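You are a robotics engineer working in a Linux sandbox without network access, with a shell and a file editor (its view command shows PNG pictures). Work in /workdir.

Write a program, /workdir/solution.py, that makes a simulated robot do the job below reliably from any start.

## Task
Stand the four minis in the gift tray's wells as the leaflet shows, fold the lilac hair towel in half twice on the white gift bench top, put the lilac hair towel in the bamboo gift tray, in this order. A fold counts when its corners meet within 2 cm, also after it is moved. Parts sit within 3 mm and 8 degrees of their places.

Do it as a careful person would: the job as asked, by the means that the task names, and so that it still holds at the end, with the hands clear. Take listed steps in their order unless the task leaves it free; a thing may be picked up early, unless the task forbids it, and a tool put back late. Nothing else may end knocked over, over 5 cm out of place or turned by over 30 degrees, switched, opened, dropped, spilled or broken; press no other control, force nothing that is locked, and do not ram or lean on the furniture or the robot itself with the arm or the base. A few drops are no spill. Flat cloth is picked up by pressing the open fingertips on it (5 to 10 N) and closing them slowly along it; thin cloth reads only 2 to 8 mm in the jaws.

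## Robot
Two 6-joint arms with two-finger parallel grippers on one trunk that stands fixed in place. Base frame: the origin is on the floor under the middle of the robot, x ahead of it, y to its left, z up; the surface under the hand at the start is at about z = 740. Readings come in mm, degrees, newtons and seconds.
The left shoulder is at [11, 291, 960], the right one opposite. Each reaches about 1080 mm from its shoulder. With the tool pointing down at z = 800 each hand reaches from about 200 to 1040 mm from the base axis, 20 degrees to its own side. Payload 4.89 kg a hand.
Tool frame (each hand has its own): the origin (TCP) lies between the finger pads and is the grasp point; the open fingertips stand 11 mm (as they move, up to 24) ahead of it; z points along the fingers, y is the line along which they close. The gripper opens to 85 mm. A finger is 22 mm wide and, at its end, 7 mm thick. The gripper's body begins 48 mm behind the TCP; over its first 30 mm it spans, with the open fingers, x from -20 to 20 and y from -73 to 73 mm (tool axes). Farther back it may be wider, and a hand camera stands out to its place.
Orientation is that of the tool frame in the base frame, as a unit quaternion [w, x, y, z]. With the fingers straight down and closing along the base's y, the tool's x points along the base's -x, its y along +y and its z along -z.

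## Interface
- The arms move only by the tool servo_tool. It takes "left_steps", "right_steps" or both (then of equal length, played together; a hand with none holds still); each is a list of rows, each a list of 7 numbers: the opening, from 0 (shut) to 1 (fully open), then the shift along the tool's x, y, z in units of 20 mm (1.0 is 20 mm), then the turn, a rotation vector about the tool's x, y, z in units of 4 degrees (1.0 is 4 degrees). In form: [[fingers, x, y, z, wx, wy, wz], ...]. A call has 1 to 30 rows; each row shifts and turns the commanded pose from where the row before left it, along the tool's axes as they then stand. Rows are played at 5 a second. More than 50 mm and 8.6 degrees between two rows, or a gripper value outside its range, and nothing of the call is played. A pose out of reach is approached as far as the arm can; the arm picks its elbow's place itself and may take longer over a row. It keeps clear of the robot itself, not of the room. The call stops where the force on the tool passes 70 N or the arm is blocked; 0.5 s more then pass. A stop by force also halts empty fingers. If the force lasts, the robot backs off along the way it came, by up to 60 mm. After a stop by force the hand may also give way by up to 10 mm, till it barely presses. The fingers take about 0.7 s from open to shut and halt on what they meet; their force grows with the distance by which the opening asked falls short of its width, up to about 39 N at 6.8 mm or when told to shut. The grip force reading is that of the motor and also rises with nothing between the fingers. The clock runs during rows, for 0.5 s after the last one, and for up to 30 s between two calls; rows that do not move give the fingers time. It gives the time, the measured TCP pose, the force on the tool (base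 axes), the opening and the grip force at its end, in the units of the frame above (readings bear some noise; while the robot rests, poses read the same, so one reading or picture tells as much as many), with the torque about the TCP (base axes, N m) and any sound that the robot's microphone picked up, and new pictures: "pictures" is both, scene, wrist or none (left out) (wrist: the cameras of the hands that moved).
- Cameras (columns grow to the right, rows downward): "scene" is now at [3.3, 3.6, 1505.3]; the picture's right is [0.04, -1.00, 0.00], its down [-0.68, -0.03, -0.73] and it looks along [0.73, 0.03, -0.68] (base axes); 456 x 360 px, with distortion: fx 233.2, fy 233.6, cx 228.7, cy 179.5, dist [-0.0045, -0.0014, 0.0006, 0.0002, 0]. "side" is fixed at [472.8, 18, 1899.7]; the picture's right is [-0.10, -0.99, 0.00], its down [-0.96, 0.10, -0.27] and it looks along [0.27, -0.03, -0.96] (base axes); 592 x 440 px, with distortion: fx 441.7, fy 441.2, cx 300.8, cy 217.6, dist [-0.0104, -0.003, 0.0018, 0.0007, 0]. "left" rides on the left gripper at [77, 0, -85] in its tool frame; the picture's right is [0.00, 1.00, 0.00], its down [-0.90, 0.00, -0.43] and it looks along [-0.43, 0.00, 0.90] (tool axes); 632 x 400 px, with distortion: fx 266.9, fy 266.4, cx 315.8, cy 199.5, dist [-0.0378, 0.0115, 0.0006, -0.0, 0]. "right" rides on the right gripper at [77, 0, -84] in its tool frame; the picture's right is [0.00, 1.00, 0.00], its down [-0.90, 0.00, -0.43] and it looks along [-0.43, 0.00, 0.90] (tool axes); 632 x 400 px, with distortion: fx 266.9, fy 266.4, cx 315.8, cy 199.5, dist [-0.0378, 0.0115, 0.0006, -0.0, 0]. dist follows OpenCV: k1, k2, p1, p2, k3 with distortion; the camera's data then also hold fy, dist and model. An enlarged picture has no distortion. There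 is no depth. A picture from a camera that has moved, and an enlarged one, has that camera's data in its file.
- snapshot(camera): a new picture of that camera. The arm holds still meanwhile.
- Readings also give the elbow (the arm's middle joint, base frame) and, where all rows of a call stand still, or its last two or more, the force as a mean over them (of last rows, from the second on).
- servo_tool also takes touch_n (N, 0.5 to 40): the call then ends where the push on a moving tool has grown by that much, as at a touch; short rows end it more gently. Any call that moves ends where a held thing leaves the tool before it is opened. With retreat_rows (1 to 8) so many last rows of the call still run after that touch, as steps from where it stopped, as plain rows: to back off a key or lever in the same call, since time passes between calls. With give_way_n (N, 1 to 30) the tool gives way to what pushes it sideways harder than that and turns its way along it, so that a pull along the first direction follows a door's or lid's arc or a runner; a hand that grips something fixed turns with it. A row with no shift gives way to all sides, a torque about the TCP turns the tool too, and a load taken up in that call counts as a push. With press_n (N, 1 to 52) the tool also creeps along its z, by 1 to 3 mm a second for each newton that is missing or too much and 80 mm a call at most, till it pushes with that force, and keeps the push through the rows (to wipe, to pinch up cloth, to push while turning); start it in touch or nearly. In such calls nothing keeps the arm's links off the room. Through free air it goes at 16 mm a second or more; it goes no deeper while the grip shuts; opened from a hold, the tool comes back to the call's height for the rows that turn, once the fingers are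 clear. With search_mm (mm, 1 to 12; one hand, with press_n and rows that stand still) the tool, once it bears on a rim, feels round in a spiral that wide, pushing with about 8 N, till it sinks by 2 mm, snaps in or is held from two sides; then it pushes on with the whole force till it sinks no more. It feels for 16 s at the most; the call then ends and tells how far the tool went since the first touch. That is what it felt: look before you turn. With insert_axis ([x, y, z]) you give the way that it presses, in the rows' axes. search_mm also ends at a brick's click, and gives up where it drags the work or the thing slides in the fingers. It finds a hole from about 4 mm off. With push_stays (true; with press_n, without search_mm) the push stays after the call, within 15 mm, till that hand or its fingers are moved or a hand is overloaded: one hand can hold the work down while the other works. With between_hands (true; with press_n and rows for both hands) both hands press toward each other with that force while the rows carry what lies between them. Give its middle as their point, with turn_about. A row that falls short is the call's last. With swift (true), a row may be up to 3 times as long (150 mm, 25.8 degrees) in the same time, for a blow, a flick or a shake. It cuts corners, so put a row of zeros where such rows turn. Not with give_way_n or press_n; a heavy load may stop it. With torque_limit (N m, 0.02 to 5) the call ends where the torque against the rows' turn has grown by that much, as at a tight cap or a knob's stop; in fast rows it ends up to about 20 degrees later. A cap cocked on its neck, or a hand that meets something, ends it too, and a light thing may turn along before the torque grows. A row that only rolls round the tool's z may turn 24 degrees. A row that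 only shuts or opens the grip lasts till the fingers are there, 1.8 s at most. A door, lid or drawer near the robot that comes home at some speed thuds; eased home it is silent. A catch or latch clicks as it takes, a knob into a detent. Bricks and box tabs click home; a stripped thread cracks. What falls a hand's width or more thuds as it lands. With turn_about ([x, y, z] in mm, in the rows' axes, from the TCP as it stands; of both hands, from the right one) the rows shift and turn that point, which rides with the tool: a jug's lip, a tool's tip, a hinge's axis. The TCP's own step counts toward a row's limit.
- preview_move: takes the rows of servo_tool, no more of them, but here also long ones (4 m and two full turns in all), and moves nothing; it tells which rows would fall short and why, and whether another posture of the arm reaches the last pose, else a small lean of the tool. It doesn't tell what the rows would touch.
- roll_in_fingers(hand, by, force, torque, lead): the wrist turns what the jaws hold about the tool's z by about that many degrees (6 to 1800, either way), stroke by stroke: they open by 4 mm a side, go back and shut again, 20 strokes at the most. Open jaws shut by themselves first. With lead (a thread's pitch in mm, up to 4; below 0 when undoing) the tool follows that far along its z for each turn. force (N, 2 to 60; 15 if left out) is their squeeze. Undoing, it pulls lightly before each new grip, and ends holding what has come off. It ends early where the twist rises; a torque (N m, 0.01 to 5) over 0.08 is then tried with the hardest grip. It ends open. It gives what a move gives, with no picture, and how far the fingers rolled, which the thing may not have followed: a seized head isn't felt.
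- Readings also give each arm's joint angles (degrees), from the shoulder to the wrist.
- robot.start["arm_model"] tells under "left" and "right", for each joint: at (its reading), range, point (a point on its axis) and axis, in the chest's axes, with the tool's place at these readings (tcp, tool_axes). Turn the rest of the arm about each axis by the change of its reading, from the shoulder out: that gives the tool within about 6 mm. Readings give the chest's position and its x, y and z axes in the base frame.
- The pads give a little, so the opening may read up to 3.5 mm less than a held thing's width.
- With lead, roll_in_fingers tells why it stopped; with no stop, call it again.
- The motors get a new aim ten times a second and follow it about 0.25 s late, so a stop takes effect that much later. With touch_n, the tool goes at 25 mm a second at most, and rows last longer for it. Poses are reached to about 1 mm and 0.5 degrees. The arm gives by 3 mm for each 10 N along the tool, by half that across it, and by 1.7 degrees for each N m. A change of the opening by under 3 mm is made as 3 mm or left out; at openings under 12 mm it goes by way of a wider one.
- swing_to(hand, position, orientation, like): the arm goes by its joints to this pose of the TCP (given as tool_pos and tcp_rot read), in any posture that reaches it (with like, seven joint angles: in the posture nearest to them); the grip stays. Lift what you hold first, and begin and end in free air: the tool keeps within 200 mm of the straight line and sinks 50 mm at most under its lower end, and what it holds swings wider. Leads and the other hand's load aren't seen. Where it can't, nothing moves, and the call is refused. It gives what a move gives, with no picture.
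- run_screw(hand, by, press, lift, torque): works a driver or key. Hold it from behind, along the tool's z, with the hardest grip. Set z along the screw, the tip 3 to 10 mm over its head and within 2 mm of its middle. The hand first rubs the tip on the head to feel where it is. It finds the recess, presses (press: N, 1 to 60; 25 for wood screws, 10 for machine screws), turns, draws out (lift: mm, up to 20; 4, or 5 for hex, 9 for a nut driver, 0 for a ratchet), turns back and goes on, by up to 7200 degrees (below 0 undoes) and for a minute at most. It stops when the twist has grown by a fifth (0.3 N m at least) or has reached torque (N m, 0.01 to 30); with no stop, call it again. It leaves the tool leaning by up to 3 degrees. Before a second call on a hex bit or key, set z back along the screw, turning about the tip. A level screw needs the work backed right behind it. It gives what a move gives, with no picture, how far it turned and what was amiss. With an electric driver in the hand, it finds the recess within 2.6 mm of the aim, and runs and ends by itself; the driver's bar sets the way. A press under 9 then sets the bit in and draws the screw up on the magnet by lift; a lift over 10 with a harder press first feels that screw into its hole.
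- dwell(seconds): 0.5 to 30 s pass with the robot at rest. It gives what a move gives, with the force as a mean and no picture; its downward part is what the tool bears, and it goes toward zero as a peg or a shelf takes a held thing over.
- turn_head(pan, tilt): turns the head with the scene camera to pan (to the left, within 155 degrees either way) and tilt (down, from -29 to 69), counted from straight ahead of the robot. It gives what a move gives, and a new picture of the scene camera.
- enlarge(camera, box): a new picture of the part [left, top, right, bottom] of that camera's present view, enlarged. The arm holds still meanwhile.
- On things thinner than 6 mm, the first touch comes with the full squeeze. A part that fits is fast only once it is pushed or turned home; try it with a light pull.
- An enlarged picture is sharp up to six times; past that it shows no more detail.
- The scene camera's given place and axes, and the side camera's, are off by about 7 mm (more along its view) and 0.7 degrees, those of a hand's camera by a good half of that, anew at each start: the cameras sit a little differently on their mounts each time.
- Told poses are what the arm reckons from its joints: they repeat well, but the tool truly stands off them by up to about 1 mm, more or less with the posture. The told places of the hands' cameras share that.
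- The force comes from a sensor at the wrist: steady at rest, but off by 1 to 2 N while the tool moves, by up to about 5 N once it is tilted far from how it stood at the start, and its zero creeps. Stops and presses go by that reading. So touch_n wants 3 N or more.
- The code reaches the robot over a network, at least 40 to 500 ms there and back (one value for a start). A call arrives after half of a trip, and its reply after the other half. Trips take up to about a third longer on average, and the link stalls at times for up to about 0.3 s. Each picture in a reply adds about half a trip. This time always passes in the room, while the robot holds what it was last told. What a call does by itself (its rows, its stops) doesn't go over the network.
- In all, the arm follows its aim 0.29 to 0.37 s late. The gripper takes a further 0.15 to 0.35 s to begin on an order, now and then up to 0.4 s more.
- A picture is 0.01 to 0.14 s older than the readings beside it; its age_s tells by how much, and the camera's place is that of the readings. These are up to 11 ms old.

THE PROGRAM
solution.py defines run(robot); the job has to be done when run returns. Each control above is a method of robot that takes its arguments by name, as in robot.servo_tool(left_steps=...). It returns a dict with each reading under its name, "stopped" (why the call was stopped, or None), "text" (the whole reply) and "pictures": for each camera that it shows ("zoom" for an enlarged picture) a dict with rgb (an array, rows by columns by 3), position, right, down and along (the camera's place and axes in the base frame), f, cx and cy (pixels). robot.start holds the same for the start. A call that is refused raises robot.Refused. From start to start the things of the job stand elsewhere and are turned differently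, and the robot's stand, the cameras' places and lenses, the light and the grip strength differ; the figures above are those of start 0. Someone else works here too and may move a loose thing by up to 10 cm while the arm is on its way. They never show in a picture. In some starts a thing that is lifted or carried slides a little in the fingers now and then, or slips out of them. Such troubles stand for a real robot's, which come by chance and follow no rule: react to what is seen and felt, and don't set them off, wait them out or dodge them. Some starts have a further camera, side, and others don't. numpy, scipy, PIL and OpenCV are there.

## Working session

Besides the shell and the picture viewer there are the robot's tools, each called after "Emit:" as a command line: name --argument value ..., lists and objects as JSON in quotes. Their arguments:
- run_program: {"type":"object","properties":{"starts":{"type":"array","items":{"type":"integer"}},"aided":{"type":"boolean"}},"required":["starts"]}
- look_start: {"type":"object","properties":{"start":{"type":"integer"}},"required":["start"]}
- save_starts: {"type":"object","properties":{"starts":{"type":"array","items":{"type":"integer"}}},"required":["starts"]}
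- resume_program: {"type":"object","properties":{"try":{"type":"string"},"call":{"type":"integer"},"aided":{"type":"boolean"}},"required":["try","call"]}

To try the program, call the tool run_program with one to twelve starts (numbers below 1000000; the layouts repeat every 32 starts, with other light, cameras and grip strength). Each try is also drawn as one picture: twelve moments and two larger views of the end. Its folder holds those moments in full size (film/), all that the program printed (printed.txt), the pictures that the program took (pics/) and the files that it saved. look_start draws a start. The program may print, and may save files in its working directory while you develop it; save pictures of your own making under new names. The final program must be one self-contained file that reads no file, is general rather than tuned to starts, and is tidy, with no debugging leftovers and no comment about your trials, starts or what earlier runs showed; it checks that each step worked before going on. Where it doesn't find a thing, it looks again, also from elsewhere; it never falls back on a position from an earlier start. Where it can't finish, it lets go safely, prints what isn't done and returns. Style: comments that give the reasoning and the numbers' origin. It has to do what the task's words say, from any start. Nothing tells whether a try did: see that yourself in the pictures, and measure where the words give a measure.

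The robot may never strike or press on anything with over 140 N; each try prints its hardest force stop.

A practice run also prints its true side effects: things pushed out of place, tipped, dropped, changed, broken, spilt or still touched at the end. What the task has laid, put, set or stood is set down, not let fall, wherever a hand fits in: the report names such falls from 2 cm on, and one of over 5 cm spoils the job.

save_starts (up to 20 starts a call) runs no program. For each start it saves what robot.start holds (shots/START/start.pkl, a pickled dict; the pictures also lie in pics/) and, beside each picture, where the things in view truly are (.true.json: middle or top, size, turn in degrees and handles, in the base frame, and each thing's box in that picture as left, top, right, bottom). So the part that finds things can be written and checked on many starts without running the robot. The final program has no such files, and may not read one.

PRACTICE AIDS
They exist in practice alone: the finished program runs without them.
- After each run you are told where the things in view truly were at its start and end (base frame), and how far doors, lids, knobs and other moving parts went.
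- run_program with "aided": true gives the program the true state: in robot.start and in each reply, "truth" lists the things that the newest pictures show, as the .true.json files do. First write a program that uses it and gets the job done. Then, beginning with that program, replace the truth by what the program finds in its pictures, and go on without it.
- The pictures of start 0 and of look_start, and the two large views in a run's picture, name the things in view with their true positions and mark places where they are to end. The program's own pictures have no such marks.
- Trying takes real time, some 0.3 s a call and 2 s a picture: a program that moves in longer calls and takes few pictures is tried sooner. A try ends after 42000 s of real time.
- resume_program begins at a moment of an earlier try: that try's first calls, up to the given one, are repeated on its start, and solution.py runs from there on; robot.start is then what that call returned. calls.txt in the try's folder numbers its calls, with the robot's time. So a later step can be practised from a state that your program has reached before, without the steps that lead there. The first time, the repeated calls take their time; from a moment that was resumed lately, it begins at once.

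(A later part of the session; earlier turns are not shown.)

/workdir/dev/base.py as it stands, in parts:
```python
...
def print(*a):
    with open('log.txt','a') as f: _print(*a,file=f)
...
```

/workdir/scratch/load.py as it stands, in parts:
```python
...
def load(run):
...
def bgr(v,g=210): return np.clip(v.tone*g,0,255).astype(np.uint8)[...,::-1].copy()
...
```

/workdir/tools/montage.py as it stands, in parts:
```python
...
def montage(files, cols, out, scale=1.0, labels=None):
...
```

```bash
cd /workdir; cat src/f_minis.py
```

```text
# ---------------------------------------------------------------------------------------------
# Standing the minis in their wells
# ---------------------------------------------------------------------------------------------

HOVER_Z = BENCH_Z + 135            # open fingertips clear the tallest mini by 3 cm


def gripper_points(point, axes, opening):
    """Points on the fingers, the hand camera's housing, and the gripper's body up to the wrist."""
    sections = finger_sections(opening)
    sections = np.vstack([np.linspace(a, b, 4) for a, b in zip(sections, sections[1:])])
    own = [(x * half, side * y, z) for z, half, *ys in sections for x in (-1, 0, 1) for y in ys for side in (-1, 1)]
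    camera = box_around(np.array([77, 0, -95]), [25, 25, 25])
    body = [toward(np.arange(0, 360, 45.0)) * 45 - UP * z for z in np.linspace(90, TOOL_LENGTH + 50, 8)]
    return point + np.vstack([own, camera, *body]) @ axes.T


class Minis:
    """Brings the minis to their wells with the right hand."""

    def __init__(self, arms, eyes, site):
        self.arms, self.eyes, self.site = arms, eyes, site
        self.seen = {}             # each mini's stance when it was last in sight
        self.holding = None        # the mini in the fingers,
        self.held = None           # and its stance in tool axes

    def stand(self, mini):
        """Looks and acts in turns, till the mini is seen seated with its label the right way."""
        self.search(mini)
        for _ in range(5):
            turn = self.inspect(mini)
            if not is_upright(self.seen[mini]):
                self.set_upright(mini)
            elif not self.is_seated(mini) or turn:
                self.bring(mini, turn)
            else:
                return
        raise Trouble(f"the {mini.name} does not come to stand as it should")

    def is_seated(self, mini):
        stance = self.seen[mini]
        return is_upright(stance) and np.linalg.norm(stance.foot - self.site.tray.well(mini.well)) < 3

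    def bodies(self, but=None):
        return [solid for mini, stance in self.seen.items() if mini is not but for solid in solids(mini, stance)]

    def scan(self, view, wanted):
        """Notes all minis that the view shows, and returns whether the wanted one is among them."""
        tray, found = self.site.tray, False
        places = self.site.bench.world(level_grid(np.arange(0, 560, 4.0), np.arange(-900, 500, 4.0), 0).reshape(-1, 3))
        # The brown bottle comes last, when the other bottles' brown caps can be left out.
        for mini in sorted(MINIS, key=lambda mini: mini.colour is is_brown):
            part = view.without(self.bodies(but=mini)) if mini.colour is is_brown else view
            stance = find_mini(part, mini, places, tray, [self.seen[mini]] if mini in self.seen else [])
            if stance is None and mini is wanted:
                stance = find_mini(part, mini, places, tray, [], lying=True)
            if stance is not None:
                self.seen[mini] = stance
                found |= mini is wanted
                debug("seen", mini.name, np.round(stance.foot, 1), "" if is_upright(stance) else stance.axis, level=2 - (mini is wanted))
        return found

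    def search(self, mini):
        """Finds the mini with the head camera or, failing that, from above with the hand camera."""
        if self.scan(self.site.overview(), mini):
            return
        for x, y in ((-60, -230), (-60, 0), (-160, -380), (60, -380), (-100, 250)):
            if self.scan(self.eyes.look_down(self.site.tray.centre + [x, y, 230], 0), mini):
                return
        raise Trouble(f"the {mini.name} is not in sight")

    def hover(self, mini, yaw, lean=0.0):
        """A view with the hand right above the mini, which gives its place within a millimetre; None if it has gone."""
        point = at_height(middle_of(mini, self.seen[mini]), HOVER_Z)
        view = self.eyes.look_down(point, yaw, lean)
        over_tray = apart(point, self.site.tray.centre) < 1.1 * Tray.HALF
        if over_tray and not self.site.track_tray(view.without(self.bodies())) or not self.scan(view, mini):
            self.search(mini)
            return None
        return view if apart(point, middle_of(mini, self.seen[mini])) < 15 else None

    def inspect(self, mini):
        """Measures the mini's stance, and returns the turn that brings its label the right way.

        Only the label's two ends tell its heading, so the hand looks from side after side till it
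        has seen one. It leans to see more of the label. On a seated mini the ends face across the
        row, and the one toward the tray's compartment is not hidden by the wall.
        """
        foot, votes = self.seen[mini].foot, np.zeros(360)
        first = self.site.tray.yaw if self.site.tray.at_well(foot) else -45
        label, doubt = 0.0, 180.0
        for wish in (first, first + 90, first - 60, first + 45):
            point = at_height(middle_of(mini, self.seen[mini]), HOVER_Z)
            yaws = [yaw for yaw in range(-180, 180, 15) if self.room_for(mini, point, pointing(yaw, 30, yaw)) > 4]
            view = self.hover(mini, max(yaws, key=lambda yaw: cos(yaw - wish), default=0), 30)
            if not is_upright(self.seen[mini]):
                return 0.0
            if apart(foot, self.seen[mini].foot) > 12:
                foot, votes = self.seen[mini].foot, np.zeros(360)
            if view is not None:
                votes += label_votes(view.without(self.bodies(but=mini)), mini, self.seen[mini])
            label, doubt = label_heading(votes)
            debug("label", label, doubt)
            if doubt <= 3:
                break
        if doubt > 30:
            raise Trouble(f"the label of the {mini.name} cannot be made out")
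        turn = wrap(self.site.tray.yaw + LABEL_YAW - label)
        return 0.0 if self.is_seated(mini) and abs(turn) < 4 + doubt else turn

    def clearance(self, mini, points):
        """The least level gap between these points and the things around the mini, unless they pass above."""
        tray, bench = self.site.tray, self.site.bench

        def gap(level, top):
            return np.maximum(level, 10 * (points[:, 2] - top - 1)).min()

        outside = np.abs(tray.local(points)[:, :2]).max(axis=1) - Tray.HALF
        gaps = [gap(np.maximum(outside, tray.depth_in_bay(points)), BENCH_Z + Tray.RIM)]
        # The leaflet stands somewhere behind the tray and the minis, and leans back by about 27 degrees.
        back = bench.local(np.vstack([tray.corners(10), self.seen[mini].foot + X * (mini.radius + 20)]))[:, 0].max()
        gaps.append((back + 0.5 * (points[:, 2] - BENCH_Z) - bench.local(points)[:, 0]).min())
        for other, stance in self.seen.items():
            discs = [(z, other.radius) for z in np.linspace(0, other.neck, 4)] + [(other.height, other.cap_radius)]
            for z, radius in discs if other is not mini else ():
                centre = stance.foot + stance.axis * z
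                gaps.append(gap(np.hypot(*(points - centre).T[:2]) - radius,
                                centre[2] + radius * np.hypot(*stance.axis[:2])))
        return min(gaps)

    def room_for(self, mini, point, axes):
        """The clearance of the opened gripper round a mini; more than 12 is as good as 12."""
        if not (reachable("right", point, axes) and reachable("right", point + UP * 50, axes)):
            return -np.inf
        return min(12, self.clearance(mini, gripper_points(point, axes, 2 * mini.radius + 14)))

    def plan_grip(self, mini, turn):
        """Tool axes to take the mini with and to put it down with.

        Where there is no room for the whole turn, the rest is left for a new grip in the well.
        """
        pick, put = (foot + UP * mini.hold for foot in (self.seen[mini].foot, self.site.tray.well(mini.well)))
        outward_heading = heading(pick - SHOULDER["right"])
        for shortfall in np.arange(0, 181, 30) * np.copysign(1, turn):
            for lean in (0, 8, 16, 24):
                choices = []
                for yaw in range(-180, 180, 10):
                    axes = pointing(yaw, lean, outward_heading)
                    turned = spin(turn - shortfall) @ axes
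                    room = min(self.room_for(mini, pick, axes), self.room_for(mini, put, turned))
                    if room > 4:
                        choices.append((room - (yaw ** 2 + wrap(yaw + turn - shortfall) ** 2) / 1e4, axes, turned))
                if choices:
                    debug("plan", turn, shortfall, lean, len(choices))
                    return max(choices, key=lambda choice: choice[0])[1:]
        raise Trouble(f"there is no room for the fingers round the {mini.name}")

    def take(self, mini, point, axes):
        """Comes down on the mini and grips it."""
        above = at_height(point, HOVER_Z)
        self.arms.move({"right": [Aim(above, within_reach("right", above, axes), 2 * mini.radius + 14),
                                  Aim(point + UP * 50, axes)]})
        if self.arms.move({"right": [Aim(point, axes)]}, step=5, touch_n=6):
            raise Trouble(f"the fingers met something on the way to the {mini.name}")
        # The minis are rigid and smooth. Asking for 9 less than the width gives the full grip.
        self.arms.grip(["right"], 2 * mini.radius + np.array([4, -3, -9, -9]))
        point, axes = self.arms.point("right"), self.arms.axes("right")
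        centred = np.array([1, 0, 1])      # the pads centre the mini along their own line
        self.holding = mini
        self.held = Stance((self.seen[mini].foot - point) @ axes * centred, unit(self.seen[mini].axis @ axes * centred))
        self.note_held()

    def is_gripped(self):
        return -5 < self.arms.width("right") - 2 * self.holding.radius < 4

    def note_held(self):
        """Checks that the mini is still in the fingers, and notes where that puts it."""
        if not self.is_gripped():
            raise Trouble(f"the {self.holding.name} is not in the fingers")
        point, axes = self.arms.point("right"), self.arms.axes("right")
        self.seen[self.holding] = Stance(point + axes @ self.held.foot, axes @ self.held.axis)

    def lowest_way(self, mini, start, goal):
        """Points for the foot: round the other minis, or over them if need be.

        It clears the rim by the pads' length, so that a mini that sags in the fingers does not catch on it.
        """
        start, goal = (at_height(point, BENCH_Z + Tray.RIM + 22) for point in (start, goal))
        detours = sorted(goal + 80 * toward(np.arange(0, 360, 30.0)), key=lambda point: apart(point, start))
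        for via in ((start + goal) / 2, *detours):
            track = np.vstack([np.linspace(start, via, 40), np.linspace(via, goal, 40)])
            if self.clearance(mini, track) > mini.radius + 22:      # the fingers need 16 of these
                return start, via, goal
        return start + UP * 58, goal + UP * 58, goal

    def bring(self, mini, turn):
        """Takes the mini to its well, turning it on the way. Returns early if things are not as planned."""
        take_axes, put_axes = self.plan_grip(mini, turn)
        planned = self.seen[mini].foot
        # A last look, turned as for the grip: the camera's remaining error is then the same as at the well.
        view = self.hover(mini, lean_and_yaw("right", planned, take_axes)[2])
        foot = self.seen[mini].foot
        if view is None or np.linalg.norm(foot - planned) > 6:
            return
        self.take(mini, foot + UP * mini.hold, take_axes)
        if self.is_seated(mini):
            # Lifted off the well's floor, it turns without taking the tray along.
            self.carry([(foot + UP * 3, take_axes), (foot + UP * 3, put_axes)])
        else:
            before, body = self.eyes.look("right"), np.vstack(solids(mini, self.seen[mini]))
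            first, *others = self.lowest_way(mini, foot, self.site.tray.well(mini.well))
            self.carry([(first, take_axes), *((point, put_axes) for point in others)])
            view = self.eyes.look("right")
            if slide_between(before, view, body) > 2.5:     # about 1 mm, which the foot's bevel forgives
                raise Trouble(f"the {mini.name} has slid in the fingers")
            if not self.site.track_tray(view.without(self.bodies())):
                raise Trouble("the tray is not where it was")
            mouth = self.site.tray.well(mini.well) + UP * Tray.WELL_DEPTH
            self.carry([(mouth + UP * 14, put_axes)])
            self.arms.settle("right", mouth + UP * 5 - put_axes @ self.held.foot, put_axes)
        self.lower_into_well(mini)
        self.release()

    def carry(self, stations):
        """Takes the held mini's foot through these (point, tool axes)."""
        self.arms.move({"right": [Aim(foot - axes @ self.held.foot, within_reach("right", foot - axes @ self.held.foot, axes))
                                  for foot, axes in stations]}, step=25)
        self.note_held()

    def lower(self, floor):
        """Lowers the held mini till it bears on something. Returns how far above `floor` its foot is then."""
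        drop = self.seen[self.holding].foot[2] - floor + 2
        # Rows of 1.6 mm keep the push near 12 N at the touch, although a stop comes 0.3 s late.
        self.arms.move({"right": [Aim(self.arms.point("right") - UP * drop)]}, step=1.6, touch_n=4)
        self.note_held()
        debug("lowered", self.seen[self.holding].foot - self.site.tray.well(self.holding.well), self.arms.readings["right_contact_force"])
        return self.seen[self.holding].foot[2] - floor

    def lower_into_well(self, mini):
        """A well is 18 deep. If the mini bears before half of that, it is on the rim, and the hand feels for the well."""
        floor = self.site.tray.well(mini.well)[2]
        if self.lower(floor) > 9:
            self.arms.grip(["right"], [self.arms.opening["right"]] * 5, press_n=8, search_mm=4,
                           insert_axis=(-UP @ self.arms.axes("right")).tolist())
            debug("searched", self.arms.readings["stopped"], self.arms.readings.get("the right tool went since the first touch"))
            self.note_held()
            if self.lower(floor) > 9:
                raise Trouble(f"the {mini.name} does not go into its well")

    def release(self):
        width, self.holding = 2 * self.holding.radius, None
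        self.arms.grip(["right"], [width + 4, width + 14])
        self.arms.rise("right", HOVER_Z)

    def let_go(self):
        """Stands a mini that is still in the fingers in the tray's empty compartment."""
        if self.holding and self.is_gripped():
            foot, axes = self.seen[self.holding].foot, self.arms.axes("right")
            place = self.site.tray.world([Tray.BAY_X, 0, Tray.FLOOR])
            self.carry([(point, axes) for point in self.lowest_way(self.holding, foot, place)])
            self.lower(BENCH_Z - 15)
            self.release()
        self.holding = None

    def set_upright(self, mini):
        """Takes a toppled mini with the tool leaning toward its foot and stands it in the tray's compartment.

        Where there is no room to lean, it is first laid there, turned so that there is.
        """
        def grip(middle, axis, lean, yaw):
            axes = pointing(heading(axis) + yaw, lean, heading(-axis))
            rise = 3 + tip_ahead(0) * cos(lean) + 11 * sin(lean) - mini.radius     # the tips stay 3 above the ground
            return middle - axes[:, 2] * rise / cos(lean), axes

        if self.hover(mini, 0) is None or is_upright(self.seen[mini]):
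            return
        stance, place = self.seen[mini], self.site.tray.world([Tray.BAY_X, 0, Tray.FLOOR])
        middle = middle_of(mini, stance)
        for lean, yaw in ((60, 0), (0, 0), (0, 180)):
            pick, take_axes = grip(middle, stance.axis, lean, yaw)
            for turn in sorted(range(-180, 180, 15), key=abs):
                swing = spin(turn) @ rotation(np.cross(stance.axis, UP) * (90 if lean else 0))
                axis, goal = swing @ stance.axis, place + UP * (mini.height / 2 if lean else mini.radius)
                poses = [(pick, take_axes), (goal + swing @ (pick - middle), swing @ take_axes)]
                if not lean:
                    poses.append(grip(goal, axis, 60, 0))
                if min(self.room_for(mini, *pose) for pose in poses) > 4:
                    debug("set upright", lean, yaw, turn)
                    self.take(mini, pick, take_axes)
                    foot, put_axes = goal - axis * mini.height / 2, poses[1][1]
                    self.carry([(stance.foot + UP * 130, take_axes), (foot + UP * 130, put_axes), (foot + UP * 10, put_axes)])
                    self.lower(foot[2] - 5)
                    self.release()
                    return
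        raise Trouble(f"there is no room for the fingers round the toppled {mini.name}")
```

```bash
cd /workdir; cat src/g_towel_seen.py src/h_towel.py src/y_run.py; cat dev/z_debug.py
```

```text
# ---------------------------------------------------------------------------------------------
# Finding the towel
# ---------------------------------------------------------------------------------------------

# Measured in pictures: the towel's sides after 0, 1 and 2 folds, and the thickness of one layer.
SIZES, LAYER = np.array([(295, 435), (144, 435), (146, 220)]), 5.8
NEAR_RIGHT, FAR_RIGHT, FAR_LEFT, NEAR_LEFT = range(4)
NEAR, FAR = [NEAR_RIGHT, NEAR_LEFT], [FAR_RIGHT, FAR_LEFT]


def is_lilac(tone):
    """The towel's tint is (0.16, 0.33); nothing else on the bench is that blue."""
    _, red, blue = tints(tone)
    return ramp(blue, 0.1, 0.25) * ramp(red, 0.02, 0.08)


class Cloth:
    """The outline of the towel as it lies, folded or not: four corners in the bench's axes."""

    def __init__(self, corners):
        self.corners, self.middle = corners, corners.mean(axis=0)
        self.inward = corners[FAR] - corners[NEAR]
        across = corners[[NEAR_LEFT, FAR_LEFT]] - corners[[NEAR_RIGHT, FAR_RIGHT]]
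        self.depths, self.widths = np.linalg.norm([self.inward, across], axis=2)
        self.yaw = heading(self.depths @ self.inward + self.widths @ np.cross(across, UP))     # long sides count most

    def moved(self, x):
        """Shifted by x[:2] and turned by x[2] about its middle."""
        return Cloth((self.corners - self.middle) @ spin(x[2]).T + self.middle + x * LEVEL)

    def with_depths(self, depths):
        """The same far edge, with the near corners that far from it."""
        corners = self.corners.copy()
        corners[NEAR] = corners[FAR] - unit(self.inward) * np.reshape(depths, (-1, 1))
        return Cloth(corners)

    def surroundings(self, margin=35):
        return np.vstack([box_around(corner + UP * 15, [margin, margin, 15]) for corner in self.corners])

    @property
    def folds(self):
        """Each fold halves the area."""
        return int(np.clip(round(np.log2(np.prod(SIZES[0]) / self.depths.mean() / self.widths.mean())), 0, 2))

    @property
    def misfit(self):
        """By how much a side differs at most from that of a towel that is folded true."""
        return np.abs(sorted([self.depths, self.widths], key=sum) - SIZES[self.folds][:, None]).max()


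def spot_towel(view, bench):
    """The rectangle round the largest lilac patch; None if there is none of 15 square centimetres."""
    cell = 3.0
    points = level_grid(np.arange(-90, 700, cell), np.arange(-800, 900, cell), BENCH_Z)
    pixels = view.project(bench.world(points + UP * LAYER))
    lilac = np.uint8((is_lilac(sample(view.tone, pixels)) > 0.5) & view.shows(pixels))
    _, labels = cv2.connectedComponents(cv2.morphologyEx(lilac, cv2.MORPH_OPEN, np.ones((3, 3))))
    patch = points[labels == 1 + np.bincount(labels.ravel(), minlength=2)[1:].argmax()]
    if len(patch) * cell ** 2 < 1500:
        return None
    axes = spin(wrap(cv2.minAreaRect(np.float32(patch[:, :2]))[2], 90))
    (near, right, z), (far, left, _) = (patch @ axes).min(axis=0), (patch @ axes).max(axis=0)
    return Cloth(np.array([(near, right, z), (far, right, z), (far, left, z), (near, left, z)]) @ axes.T)


def fit_towel(view, bench, cloth_of, spread, thickness, sides=range(4)):
    """Fits the outline `cloth_of(x)`, or some of its sides. Returns it with its support.

    Side i runs from corner i to the next. What shows as an edge is that of the top face, and at the
    head camera's slant each millimetre of its height makes one in the place, so `thickness` matters.
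    """
    along = np.linspace(0.04, 0.96, 50)[:, None]

    def side(x, index):
        start, end = bench.world(cloth_of(x).corners[[index, (index + 1) % 4]])
        return start + (end - start) * along + UP * thickness, unit(end - start)

    def outlines(x, _):
        for index in sides:
            yield Outline(view, lambda p, index=index: view.project(side(p, index)[0]),
                          outward(view, *side(x, index)), lambda tone: tone @ [0, -6, 6])

    x, support = fit(outlines, np.zeros(len(spread)), spread, (24, 12, 6, 4))
    return cloth_of(x), support


# ---------------------------------------------------------------------------------------------
# Folding the towel and laying it in the tray
# ---------------------------------------------------------------------------------------------

OVERHANG = 25.0                    # a hem stands out this far over the bench's edge without drooping
FACING = (0.0, -90.0, -180.0)      # after 0, 1 and 2 folds: where the free edges have to point for the next grip
FULL_GRIP = (1.5, 3.7, 7.5)        # the least opening that 1, 2 and 4 layers read between the pads


class Towel:
    """Folds the towel and carries it.

    A pinch from above makes a pleat and leaves the hem's place to chance. So the towel is slid
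    under the fingertips till a hem stands out over the bench's edge, and is taken there by its
    faces. Points and headings in this class are in the bench's axes.
    """

    def __init__(self, arms, eyes, site):
        self.arms, self.eyes, self.site = arms, eyes, site
        self.folds = 0             # as last seen
        self.facing = [0.0] * 3    # for each number of folds, the heading from the crease to the free edges
        self.holding = ()          # the hands that have shut on the towel

    def aim(self, hand, tips, axes, opening=None):
        """The aim that brings the fingertips to that point, leaning further if the arm's reach calls for it."""
        tips, axes = self.site.bench.world(tips), self.site.bench.axes @ axes
        ahead = tip_ahead(opening or 0)
        axes = within_reach(hand, tips - ahead * axes[:, 2], axes)
        return Aim(tips - ahead * axes[:, 2], axes, opening)

    def tips(self, hand):
        return self.site.bench.local(self.arms.point(hand) + tip_ahead(0) * self.arms.axes(hand)[:, 2])

    def withdraw(self):
        """The right hand goes first, and sidles out, since the left forearm may pass over it."""
        point = self.arms.point("right")
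        if point[2] < BENCH_Z + 150 and apart(point, self.arms.point("left")) < 320:
            self.arms.move({"right": [Aim(at_height(point - [110, 60, 0], BENCH_Z + 150))]})
        for hand in ("right", "left"):
            self.arms.rest(hand)

    def measure(self, lift=0.0):
        """The towel's outline, `lift` above the bench, as the head camera sees it with the hands out of the way."""
        self.withdraw()
        bench = self.site.bench
        for view in self.eyes.look_around():
            rough = spot_towel(view, bench)
            if rough is not None and view.shows(view.project(bench.world(rough.surroundings()))).all():
                view, self.folds = self.eyes.close_up("scene", bench.world(rough.surroundings())), rough.folds
                cloth, support = fit_towel(view, bench, lambda x: Cloth(rough.corners + np.c_[x.reshape(4, 2), [lift] * 4]),
                                           [20] * 8, LAYER * 2 ** self.folds)
                debug("towel", bench.world(cloth.corners), cloth.depths, cloth.widths, round(support, 2))
                if cloth.misfit > 25 or support < 0.5:
                    raise Trouble(f"the towel lies rumpled or askew: its sides are up to {cloth.misfit:.0f} mm off")
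                self.facing[self.folds] += wrap(cloth.yaw - self.facing[self.folds], 90)
                return cloth
        raise Trouble("the towel is not in sight")

    def check_unmoved(self, cloth):
        """The hands cover much of the towel by now, so only lilac outside its old outline counts against it."""
        view = self.eyes.look("scene").without([self.site.bench.world(cloth.surroundings(10))])
        if spot_towel(view, self.site.bench) is not None:
            raise Trouble("the towel is not where it was")

    def pressing_places(self, cloth):
        """Where each hand presses to slide the towel, and its yaw. Two hands steer better, where they have room."""
        yaw = self.facing[self.folds] + 90
        ahead, across = toward(yaw - 90), toward(yaw)
        if self.folds == 0:
            # Near the leading hem, so that most of the cloth is pulled rather than pushed.
            places = {hand: cloth.middle - 65 * ahead + 140 * SIDE[hand] * across for hand in HANDS}
            return {hand: (place, heading(place - self.site.bench.local(SHOULDER[hand]))) for hand, place in places.items()}
        if self.folds == 1:
            # 280 apart, the wrists stay clear of each other when one hand is behind the other.
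            return {"left": (cloth.middle + 120 * across, yaw), "right": (cloth.middle - 160 * across, yaw)}
        return {"left": (cloth.middle, yaw)}

    def plan_slide(self, cloth, turn, hem):
        """Shifts and turns that bring the near hem to x = `hem`, keeping the towel on the bench and off the tray."""
        tray_side = self.site.bench.local(self.site.tray.corners())[:, 1].max()
        # Flat, it leaves room for the right hand's camera beside the tray. As a strip it reaches back
        # beside the leaflet, which is wider than the tray. Both arms reach it well from y = 150 to 200.
        least = max(tray_side + (290, 195, 170)[self.folds], 150)
        y = np.clip(cloth.middle[1], least, max(least + 10, 200))
        goal = np.array([hem - cloth.moved(UP * turn).corners[:, 0].min(), y - cloth.middle[1], turn])
        stations = np.linspace(0, goal, 2 + int(abs(turn) / 6))[1:]
        for station in stations:
            station[:2] += np.maximum([hem, tray_side + 35] - cloth.moved(station).corners[:, :2].min(axis=0), 0)
        stations[-1, 0] += hem - np.sort(cloth.moved(stations[-1]).corners[:, 0])[:2].mean()
        return stations

    def slide(self, cloth, stations):
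        """Presses the open fingertips on the towel and takes it through the stations."""
        bench, places = self.site.bench, self.pressing_places(cloth)
        for lean in range(0, 50, 5):
            # Both fingertips start just above where they will have squeezed the layers to half.
            z = BENCH_Z + 6 + LAYER / 2 * 2 ** self.folds + 11 * sin(lean)
            ways = {hand: [] for hand in places}
            for hand, (place, yaw) in places.items():
                for x in (np.zeros(3), *stations):
                    tips = bench.world(at_height(cloth.middle + spin(x[2]) @ (place - cloth.middle) + x, z))
                    axes = bench.axes @ pointing(yaw + x[2], lean, yaw + x[2])
                    ways[hand].append(Aim(tips - tip_ahead(OPEN) * axes[:, 2], axes, OPEN))
            if all(stretch(hand, *aim[:2]) < STRETCH_LIMIT - 10 for hand, way in ways.items() for aim in way):
                break
        debug("slide", stations[-1], lean)
        for hand, (first, *_) in ways.items():
            above = at_height(first.point, HOVER_Z)
            self.arms.move({hand: [Aim(above, within_reach(hand, above, first.axes), OPEN)]})
        self.check_unmoved(cloth)
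        self.arms.move({hand: way[:1] for hand, way in ways.items()}, step=30)
        self.arms.grip(ways, [OPEN] * 8, press_n=5)
        self.facing[self.folds] += stations[-1, 2]
        self.arms.move({hand: [Aim(at_height(aim.point, self.arms.point(hand)[2]), aim.axes) for aim in way[1:]]
                        for hand, way in ways.items()}, step=18, turn=6.5, press_n=5)
        self.arms.move({hand: [Aim(self.arms.point(hand) + UP * 35)] for hand in ways})

    def bring_to_edge(self):
        """Slides the towel till the hem to be taken stands out over the edge. Returns its outline there.

        A hem that stands out bends down and cannot be measured. So the towel is first squared
        up and measured just inside the edge; after the last pull its far edge tells where the hem is.
        """
        depths = None
        for _ in range(6):
            cloth = self.measure()
            turn = FACING[self.folds] - self.facing[self.folds]
            if abs(turn) > 5 or not -OVERHANG - 15 < cloth.corners[NEAR, 0].mean() < 25:
                depths = None
            elif cloth.corners[NEAR, 0].min() > -10:
                depths = cloth.depths
            if depths is not None:
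                cloth = cloth.with_depths(depths)
                debug("hem", cloth.corners[NEAR, 0], turn)
                if abs(cloth.corners[NEAR, 0].mean() + OVERHANG) + abs(sin(turn)) * cloth.widths[0] / 2 < 6:
                    return cloth
            self.slide(cloth, self.plan_slide(cloth, turn, 4 if depths is None else -OVERHANG))
        raise Trouble("the towel does not come to lie at the bench's edge")

    def scoop(self, cloth, places):
        """Takes the hem at these y: one finger goes under it, then the hand rises as the jaws shut."""
        ways = {}
        for hand, y in places.items():
            # As flat as it can be, unless that brings the wrist too near to the arm's own base.
            lean = 62
            while apart(self.site.bench.world([-45 - (TOOL_LENGTH + 24) * sin(lean), y, 0]), SHOULDER[hand]) < 280:
                lean -= 1
            axes = pointing(90, lean)
            # The lower fingertip's way as (x, z, opening): in under any droop, and up to the cloth's middle.
            low, top = BENCH_Z - (43, 43, 32)[self.folds], BENCH_Z + (4, 4, 8)[self.folds]
            way = [(-42, low + 120, OPEN), (-42, low, OPEN), (-6, low, OPEN), (-6, low + 20, OPEN)]
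            way += [(-6 + 2 * s, np.interp(s, (0, 0.77), (low + 20, top)), OPEN * (1 - s))
                    for s in (*np.linspace(0, 1, 10)[1:], 1, 1)]
            ways[hand] = [self.aim(hand, [x, y, z] + unit(np.cross(axes[:, 2], Y)) * opening / 2, axes, opening)
                          for x, z, opening in way]
            self.arms.move({hand: [ways[hand][0]._replace(axes=self.site.bench.axes @ pointing(90, 45))]})
        self.check_unmoved(cloth)
        self.holding = tuple(places)
        self.arms.move({hand: way[1:4] for hand, way in ways.items()}, step=35)
        self.arms.move({hand: way[4:] for hand, way in ways.items()})
        self.check_grip()

    def check_grip(self):
        debug("grip", [self.arms.width(hand) for hand in self.holding])
        for hand in self.holding:
            if self.arms.width(hand) < FULL_GRIP[self.folds]:
                raise Trouble(f"the {hand} hand does not hold all of the towel's hem")

    def carry(self, ways, step):
        """Takes the shut fingertips through these (point, tool axes)."""
        self.arms.move({hand: [self.aim(hand, *station) for station in way] for hand, way in ways.items()}, step=step)
        self.check_grip()

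    def fold_to(self, folds):
        self.measure()
        if self.folds < folds:
            self.fold()
            self.measure()
        if self.folds < folds:
            raise Trouble("the towel has not stayed folded")

    def fold(self):
        """Lays the near hem on the far one."""
        self.site.overview()
        cloth, bench = self.bring_to_edge(), self.site.bench
        # Each hand's near corner, how far to the left of it the hand holds, and the corner that it is to meet.
        # The strip is narrow enough for one hand, and all four of its corners lie on its right side.
        holds = ({"left": (NEAR_LEFT, -22, FAR_LEFT), "right": (NEAR_RIGHT, 22, FAR_RIGHT)},
                 {"left": (NEAR_RIGHT, 62, FAR_RIGHT)})[self.folds]
        self.scoop(cloth, {hand: cloth.corners[near, 1] + inset for hand, (near, inset, _) in holds.items()})
        taken = {hand: self.tips(hand) for hand in holds}
        self.facing[self.folds + 1] = 0.0

        # The near half is drawn up and back. That ends all sliding, and brings the far hem well within reach.
        free = cloth.depths.mean() / 2 - OVERHANG - 11
        raised = {hand: np.array([-0.66 * free, tips[1], BENCH_Z + 5 + 0.72 * free]) for hand, tips in taken.items()}
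        self.carry({hand: [(0.7 * taken[hand] + 0.3 * raised[hand], pointing(90, 45)), (raised[hand], pointing(90, 28))]
                    for hand in holds}, step=25)
        expected = cloth.moved(-X * (free - 5)).with_depths(100)
        view = self.eyes.close_up("scene", bench.world(expected.surroundings()))
        lying, support = fit_towel(view, bench, expected.moved, [20, 20, 3], LAYER * 2 ** self.folds, sides=range(3))
        debug("towel", bench.world(lying.corners), lying.middle - expected.middle, round(support, 2))

        ways = {}
        for hand, (near, _, far) in holds.items():
            bite, inset, _ = taken[hand] - cloth.corners[near]
            trim = ((-11, 5.5 + 5.5 * SIDE[hand]), (9, 2))[self.folds]
            goal = at_height(lying.corners[far] + [trim[0] - bite, trim[1] + inset, 0], BENCH_Z + (22, 28)[self.folds])
            ways[hand] = [(raised[hand] + (goal - raised[hand]) * s + UP * 0.2 * cloth.depths.mean() * sin(180 * s),
                           pointing(90, 28 - 34 * s)) for s in np.linspace(0, 1, 16)[1:]]
        self.carry(ways, step=45)
        self.arms.grip(holds, [20, 45])
        self.arms.move({hand: [Aim(self.arms.point(hand) + [12, 0, 15], pointing(90)), Aim(self.arms.point(hand) + UP * 90)]
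                        for hand in holds})
        self.holding = ()

    def lay_in_tray(self):
        """Lifts the folded towel by its free ends, and lays it down along the tray's compartment, crease first."""
        self.site.overview()
        cloth = self.bring_to_edge()
        self.site.overview()
        self.scoop(cloth, {"right": cloth.corners[NEAR_LEFT, 1] - 62})
        taken, hanging = self.tips("right"), 195
        self.carry({"right": [(taken + UP * 60, pointing(90, 55)), (taken + [60, 0, hanging + 50], pointing(90, 25)),
                              (taken + [60, -40, hanging + 110], pointing(90, 25))]}, step=25)
        tray, bench = self.site.tray, self.site.bench
        course = wrap(tray.yaw - bench.yaw + 135, 180) - 45
        middle = bench.local(tray.world([Tray.BAY_X, 0, Tray.FLOOR])) + toward(course + 90) * (taken[1] - cloth.middle[1])

        def station(along, z, lean):
            return middle + toward(course) * along + UP * z, pointing(90 + course, lean, course)

        self.carry({"right": [station(100, hanging + 110, 25)]}, step=30)
        self.site.track_tray(self.eyes.close_up("scene", tray.corners(110)))
        self.eyes.look("right")
        self.carry({"right": [station(130, hanging + 30, 25)]}, step=30)
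        self.carry({"right": [station(100, hanging + 5, 25), station(60, hanging - 30, 25), station(15, hanging - 75, 28),
                              station(-45, 65, 32), station(-81, 22, 35)]}, step=15)
        self.arms.grip(["right"], [22, 28])
        self.arms.move({"right": [self.aim("right", *station(*way)) for way in ((-99, 42, 35), (-126, 80, 35), (-200, 200, 30))]}, step=20)
        self.holding = ()
        cloth = self.measure(Tray.FLOOR)
        debug("in tray", tray.local(bench.world(cloth.corners))[:, :2].round().tolist())

    def let_go(self):
        """Lays what the hands hold on the bench, or leaves it at the edge if it has not been lifted yet."""
        hands, self.holding = self.holding, ()
        tips = {hand: self.tips(hand) for hand in hands}
        if any(x > 0 or z > BENCH_Z + 20 for x, _, z in tips.values()):
            self.arms.move({hand: [self.aim(hand, [max(x, 100), y, height], pointing(90)) for height in (z + 30, BENCH_Z + 45)]
                            for hand, (x, y, z) in tips.items()}, step=20)
            self.arms.grip(hands, [20, 45])
        elif hands:
            self.arms.move({hand: [self.aim(hand, [x, y, z], self.site.bench.axes.T @ self.arms.axes(hand), 40) for x in (-10, -60)]
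                            for hand, (_, y, z) in tips.items()}, step=5)
        self.withdraw()


# ---------------------------------------------------------------------------------------------
# The job
# ---------------------------------------------------------------------------------------------

def works(action):
    try:
        action()
    except Trouble as trouble:
        print(f"Trouble: {trouble}.")
        debug("TROUBLE", trouble)
        return False
    return True


def run(robot):
    arms = Arms(robot)
    eyes = Eyes(arms)
    site = Site(arms, eyes)
    minis, towel = Minis(arms, eyes, site), Towel(arms, eyes, site)
    steps = [("find the tray", site.survey, minis.let_go),
             *((f"stand the {mini.name} in its well", partial(minis.stand, mini), minis.let_go) for mini in MINIS),
             ("fold the towel once", partial(towel.fold_to, 1), towel.let_go),
             ("fold it again", partial(towel.fold_to, 2), towel.let_go),
             ("lay it in the tray", towel.lay_in_tray, towel.let_go)]
    for index, (_, step, let_go) in enumerate(steps):
        # Each step begins by looking, so it can take over from a try that went wrong.
        for _ in range(5):
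            if works(step):
                break
            works(let_go)
        else:
            works(towel.withdraw)
            print("Not done: " + "; ".join(name for name, _, _ in steps[index:]) + ".")
            return
    print("Done.")


import time, pickle, traceback
np.set_printoptions(precision=1, suppress=True, linewidth=200)
_T0 = time.time(); _META = []; _STATE = {'t': 0, 'calls': 0, 'truth': {}}
def debug(*a, level=1):
    if a[0] == 'towel':
        t = _STATE['truth'].get('lilac hair towel')
        a = ('towel', str(a[1][:, :2].round().astype(int).tolist()).replace(' ', ''), *[np.round(x, 2 if np.ndim(x) == 0 else 0) for x in a[2:]], '\n      true', t and str(np.round(t['own_corners']).astype(int).tolist()).replace(' ', ''), t and t['top_z'])
    if level == 1:
        with open('log.txt', 'a') as f: print(f"[c{_STATE['calls']} p{len(_META)} t{_STATE['t']:.0f}]", *a, file=f)
_view = Eyes.view
def _view2(self, camera, picture):
    v = _view(self, camera, picture)
    _META.append(dict(camera=camera, picture={k: x for k, x in picture.items() if k != 'rgb'}, mount=v.mount, white=v.white, call=_STATE['calls'],
                      readings={k: x for k, x in self.arms.readings.items() if k.startswith(('left_', 'right_'))}, truth=dict(_STATE['truth'])))
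    return v
Eyes.view = _view2
_call = Arms.call
def _call2(self, control, **a):
    r = _call(self, control, **a); _STATE['calls'] += 1; _STATE['t'] = r.get('t', _STATE['t'])
    for t in r.get('truth') or []: _STATE['truth'][t['name'] + ('_top' if 'top' in t else '')] = t
    return r
Arms.call = _call2
_run = run
def run(robot):
    try: _run(robot)
    except Exception:
        debug(traceback.format_exc()); print(traceback.format_exc()[-90:])
    debug('end, real', round(time.time() - _T0))
    pickle.dump(_META, open('meta.pkl', 'wb'))
```

```bash
cd /workdir; cat tools/log.sh; cat scratch/load.py; tools/log.sh 023_start80 | grep -v settle | cut -c1-150 | head -120
```

```text
#!/bin/bash
# log.sh RUN [FROM_LINE]
grep -vE '^(  File|    [a-z~^ ]*[~^]|Traceback|    (self|towel|try|if|raise|cloth|return|step))' /workdir/runs/$1/log.txt | tail -n +${2:-1} | sed -E 's/array//g; s/ +/ /g' | cut -c1-${3:-220}
import glob,pickle,time,json,sys
debug=lambda *a,**k:None
for f in sorted(glob.glob('/workdir/src/[a-y]_*.py')): exec(compile(open(f).read(),f,'exec'))
np.set_printoptions(precision=2,suppress=True,linewidth=220)
sys.path.insert(0,'/workdir/tools'); from montage import montage
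def load(run):
    d=glob.glob(f'/workdir/runs/{run}')[0]; M=pickle.load(open(d+'/meta.pkl','rb'))
    F=[f for f in sorted(glob.glob(d+'/pics/*.png')) if not f.split('/')[-1].startswith('000_')]
    K=[l.split()[3] for l in open(d+'/calls.txt') if l.split()[3] in ('snapshot','enlarge','turn_head')]
    F=[f for f,k in zip(F[::-1],K[::-1]) if k!='turn_head'][::-1]
    F=F[len(F)-len(M):]; out=[]
    for m,f in zip(M,F):
        a=Arms.__new__(Arms); a.readings=m['readings']; e=Eyes(a); e.mounts[m['camera']]=m['mount']
        e.newest[m['camera']]=type('W',(),dict(white=m['white']))
        v=e.view(m['camera'],dict(m['picture'],rgb=cv2.imread(f)[...,::-1])); v.arms=a; v.file=f; v.truth=m['truth']; v.call=m['call']; v.camera=m['camera']; out.append(v)
    return [None]+out
def bgr(v,g=210): return np.clip(v.tone*g,0,255).astype(np.uint8)[...,::-1].copy()
def crop(v,sets,k,pad=12,g=210):
    P=[v.project(p) for p in sets]; Q=np.vstack(P); lo=np.maximum(Q.min(0)-pad,0).astype(int); hi=(Q.max(0)+pad).astype(int)
    im=cv2.resize(bgr(v,g)[lo[1]:hi[1],lo[0]:hi[0]],None,fx=k,fy=k,interpolation=cv2.INTER_CUBIC)
    for Pi,c in zip(P,[(255,80,0),(0,255,255),(0,0,255),(0,255,0)]):
        for p in Pi: cv2.circle(im,tuple(np.round((p-lo+.5)*k-.5).astype(int).tolist()),1,c,-1)
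    return im
def sil(v,m,st): return np.vstack([silhouette(v,so)[0] for so in solids(m,st)])
def truth(start):
    T={}
    for f in glob.glob(f'/workdir/shots/{start%32}/pics/*.true.json'):
        J=json.load(open(f)); J=J if isinstance(J,list) else next(v for v in J.values() if isinstance(v,list))
        for t in J: T[t['name']+('_top' if 'top' in t else '')]=t
    return T
[c13 p7 t23] calibrated [ 809.3 -225.3 89.5 650.4 -0.1 -4.4 2.5 -5.6 -0.1 0.1 0. -6.7 -2.4 -6. 0.2 -0.2 -0.2] 0.9467040673211781
[c15 p9 t23] seen green shampoo [ 828.6 -514.2 740. ] 
[c17 p10 t31] seen green shampoo [ 827.9 -513.4 740. ] 
[c17 p10 t31] label -125.0 1.0
[c17 p10 t31] plan 124.63555580534779 0.0 0 30
[c19 p11 t36] seen green shampoo [ 827.8 -513.4 740. ] 
[c25 p13 t51] slide [0 0] 0.48 0.23
[c25 p13 t51] tray [-1.2 0. 0. ] [ 809.6 -225.6 89.6] 0.89
[c30 p13 t59] lowered [0.3 0.6 0. ] [0.1, 0.6, 1.0]
[c34 p14 t64] tray [0. 0. 0.] [ 809.2 -225.4 89.5] 0.92
[c34 p14 t64] seen green shampoo [ 717.1 -125.4 746. ] 
[c34 p14 t64] label 59.0 62.0
[c36 p15 t69] tray [0. 0. 0.] [ 809.4 -225.7 89.6] 0.92
[c36 p15 t69] seen green shampoo [ 717.8 -126.4 746. ] 
[c36 p15 t69] label 31.0 34.0
[c38 p16 t75] tray [0. 0. 0.] [ 809.5 -225.8 89.5] 0.93
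[c38 p16 t75] seen green shampoo [ 718.1 -125.2 746. ] 
[c38 p16 t75] label 29.5 33.5
[c40 p17 t81] tray [0. 0. 0.] [ 809. -225.5 89.5] 0.93
[c40 p17 t81] seen green shampoo [ 717.2 -126.1 746. ] 
[c40 p17 t81] label 28.5 32.5
[c40 p17 t81] TROUBLE the label of the green shampoo cannot be made out
[c44 p19 t88] seen green shampoo [ 718.8 -125.4 746. ] 
[c46 p20 t95] tray [-1.2 0. 0. ] [ 809.4 -225.4 89.5] 0.9
[c46 p20 t95] seen green shampoo [ 716.8 -123.6 746. ] 
[c46 p20 t95] label 56.5 58.5
[c48 p21 t100] tray [0. 0. 0.] [ 809.1 -225.6 89.6] 0.89
[c48 p21 t100] seen green shampoo [ 717.2 -126.3 746. ] 
[c48 p21 t100] label 22.5 24.5
[c50 p22 t106] tray [0. 0. 0.] [ 809.7 -225.6 89.5] 0.94
[c50 p22 t106] seen green shampoo [ 717.5 -125.7 746. ] 
[c50 p22 t106] label 28.0 31.0
[c52 p23 t112] tray [0. 0. 0.] [ 809. -225.5 89.4] 0.9
[c52 p23 t112] seen green shampoo [ 717.2 -126.2 746. ] 
[c52 p23 t112] label 27.0 30.0
[c56 p25 t119] seen orange conditioner [ 693.9 -502.3 740. ] 
[c58 p26 t126] seen orange conditioner [ 693.1 -501.4 740. ] 
[c58 p26 t126] label -2.5 2.5
[c58 p26 t126] plan 2.193370079499175 0.0 0 16
[c60 p27 t130] seen orange conditioner [ 693.2 -501.3 740. ] 
[c66 p29 t144] slide [0 0] 0.46 0.2
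[c66 p29 t144] tray [-1.2 0. 0. ] [ 809.2 -225.9 89.5] 0.92
[c69 p29 t150] lowered [ 0.7 -0.1 -0.1] [0.8, -0.2, 1.3]
[c73 p30 t156] tray [0. 0. 0.] [ 809.2 -225.2 89.4] 0.91
[c73 p30 t156] seen orange conditioner [ 778. -127.5 746. ] 
[c73 p30 t156] label 84.0 38.0
[c75 p31 t161] tray [0. 0. 0.] [ 808.7 -225.3 89.5] 0.92
[c75 p31 t161] seen orange conditioner [ 777.9 -127.6 746. ] 
[c75 p31 t161] label 72.5 15.5
[c77 p32 t167] tray [0. 0. 0.] [ 809.2 -225.6 89.4] 0.94
[c77 p32 t167] seen orange conditioner [ 777.9 -127.6 746. ] 
[c77 p32 t167] label 58.0 9.0
[c79 p33 t172] tray [0. 0. 0.] [ 808.6 -225.5 89.4] 0.9
[c79 p33 t172] seen orange conditioner [ 777.8 -127.7 746. ] 
[c79 p33 t172] label 62.5 10.5
[c79 p33 t172] plan -63.095716861556454 -0.0 0 8
[c81 p34 t178] tray [0. 0. 0.] [ 809.7 -225.3 89.6] 0.91
[c81 p34 t178] seen orange conditioner [ 778. -127.5 746. ] 
[c86 p34 t191] lowered [-1.6 -0.1 0.2] [-0.3, 0.5, 3.0]
[c90 p35 t199] tray [-1.2 0. 0. ] [ 808.9 -225.4 89.4] 0.92
[c90 p35 t199] seen orange conditioner [ 776.6 -126.3 746.2] 
[c90 p35 t199] label 160.0 4.0
[c92 p36 t203] tray [0. 0. 0.] [ 808.9 -225.6 89.5] 0.91
[c92 p36 t203] seen orange conditioner [ 777. -126.5 746.2] 
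[c92 p36 t203] label 78.0 3.0
[c92 p36 t203] plan -78.50460701910315 -0.0 0 8
[c94 p37 t209] tray [0. 0. 0.] [ 809.6 -225.7 89.6] 0.94
[c94 p37 t209] seen orange conditioner [ 777.3 -127.1 746. ] 
[c99 p37 t221] lowered [-0.8 0.3 0.1] [0.3, -0.1, 1.5]
[c103 p38 t229] tray [0. 0. 0.] [ 809.1 -225.5 89.5] 0.91
[c103 p38 t229] seen orange conditioner [ 777.4 -126.5 746.1] 
[c103 p38 t229] label 150.0 15.0
[c105 p39 t233] tray [0. 0. 0.] [ 809. -225.6 89.6] 0.93
[c105 p39 t233] seen orange conditioner [ 777.4 -126.7 746.1] 
[c105 p39 t233] label 148.0 21.0
[c107 p40 t240] tray [0. 0. 0.] [ 809.4 -225.7 89.5] 0.92
[c107 p40 t240] seen orange conditioner [ 777.4 -126.8 746. ] 
[c107 p40 t240] label 159.5 11.5
[c109 p41 t246] tray [0. 0. 0.] [ 809.1 -225.6 89.4] 0.94
[c113 p43 t254] seen orange conditioner [ 779.2 -126.5 746. ] 
[c113 p43 t254] label 159.5 11.5
[c113 p43 t254] plan -159.79573704771047 -0.0 0 12
[c115 p44 t262] tray [-1.2 0. 0. ] [ 809.4 -225.5 89.5] 0.92
[c115 p44 t262] seen orange conditioner [ 777.3 -126.7 746. ] 
[c120 p44 t276] lowered [-0.4 0.7 0.2] [-0.1, 0.6, 0.5]
[c124 p45 t286] tray [-1.2 0. 0. ] [ 808.6 -225.7 89.4] 0.92
[c124 p45 t286] seen orange conditioner [ 777.1 -124.6 746. ] 
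[c124 p45 t286] label 92.5 29.5
[c126 p46 t291] tray [0. 0. 0.] [ 809.1 -225.7 89.6] 0.91
[c126 p46 t291] seen orange conditioner [ 778. -126.6 746. ] 
[c126 p46 t291] label 65.5 5.5
[c128 p47 t296] tray [0. 0. 0.] [ 809.4 -225.4 89.5] 0.93
[c128 p47 t296] seen orange conditioner [ 777.7 -126. 746. ] 
[c128 p47 t296] label 63.0 3.0
[c128 p47 t296] plan -63.54819610605496 -0.0 0 8
[c130 p48 t300] tray [0. 0. 0.] [ 809.7 -225.3 89.6] 0.92
[c130 p48 t300] seen orange conditioner [ 777.9 -126.2 746. ] 
[c135 p48 t313] lowered [0.1 0.2 0.2] [0.1, -0.2, 3.6]
[c137 p48 t316] TROUBLE the orange conditioner does not come to stand as it should
[c141 p50 t322] seen orange conditioner [ 779.6 -126.2 746. ] 
[c143 p51 t330] tray [-1.2 0. 0. ] [ 809.1 -225.5 89.5] 0.91
[c143 p51 t330] seen orange conditioner [ 777.6 -125.7 746. ] 
[c143 p51 t330] label 84.5 37.5
[c145 p52 t335] tray [0. 0. 0.] [ 808.9 -225.5 89.5] 0.92
[c145 p52 t335] seen orange conditioner [ 777.9 -126.6 746. ] 
[c145 p52 t335] label 71.0 12.0
[c147 p53 t341] tray [0. 0. 0.] [ 808.9 -225.8 89.5] 0.9
[c147 p53 t341] seen orange conditioner [ 777.5 -126.7 746. ] 
[c147 p53 t341] label 57.5 10.5
[c149 p54 t347] tray [0. 0. 0.] [ 808.8 -225.4 89.4] 0.94
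[c149 p54 t347] seen orange conditioner [ 777.8 -126.4 746. ] 
[c149 p54 t347] label 63.0 8.0
[c149 p54 t347] plan -63.583443438012836 -0.0 0 8
[c151 p55 t353] tray [0. 0. 0.] [ 809.7 -225.5 89.6] 0.92
[c151 p55 t353] seen orange conditioner [ 778. -126.6 746. ] 
[c156 p55 t365] lowered [ 0.4 0.3 -0.1] [0.0, 1.1, 0.7]
[c160 p56 t372] tray [-1.2 0. 0. ] [ 809.2 -225.5 89.5] 0.91
[c160 p56 t372] seen orange conditioner [ 778. -126.3 746. ] 
[c160 p56 t372] label 152.5 4.5
[c162 p57 t377] tray [-1.2 0. 0. ] [ 808.7 -225.5 89.5] 0.92
```

```bash
cd /workdir; cat > scratch/t15.py <<'E'
exec(open('/workdir/scratch/load.py').read())
V=load('023_start80')
montage([bgr(V[i]) for i in (14,15,16,17,30,31)],2,'/workdir/scratch/m.png',1.0)
for i in (14,15,16,17,30,31): print(i,V[i].white,V[i].eye)
E
python3 scratch/t15.py
```

```text
14 [148. 156. 150.] [ 721.38 -238.2   916.04]
15 [148. 156. 150.] [ 826.98 -149.98  912.78]
16 [148. 156. 150.] [ 623.12 -186.83  915.81]
17 [148. 156. 150.] [ 800.67 -200.53  915.02]
30 [148. 156. 150.] [ 783.01 -239.88  916.32]
31 [148. 156. 150.] [ 876.29 -179.51  915.01]
```

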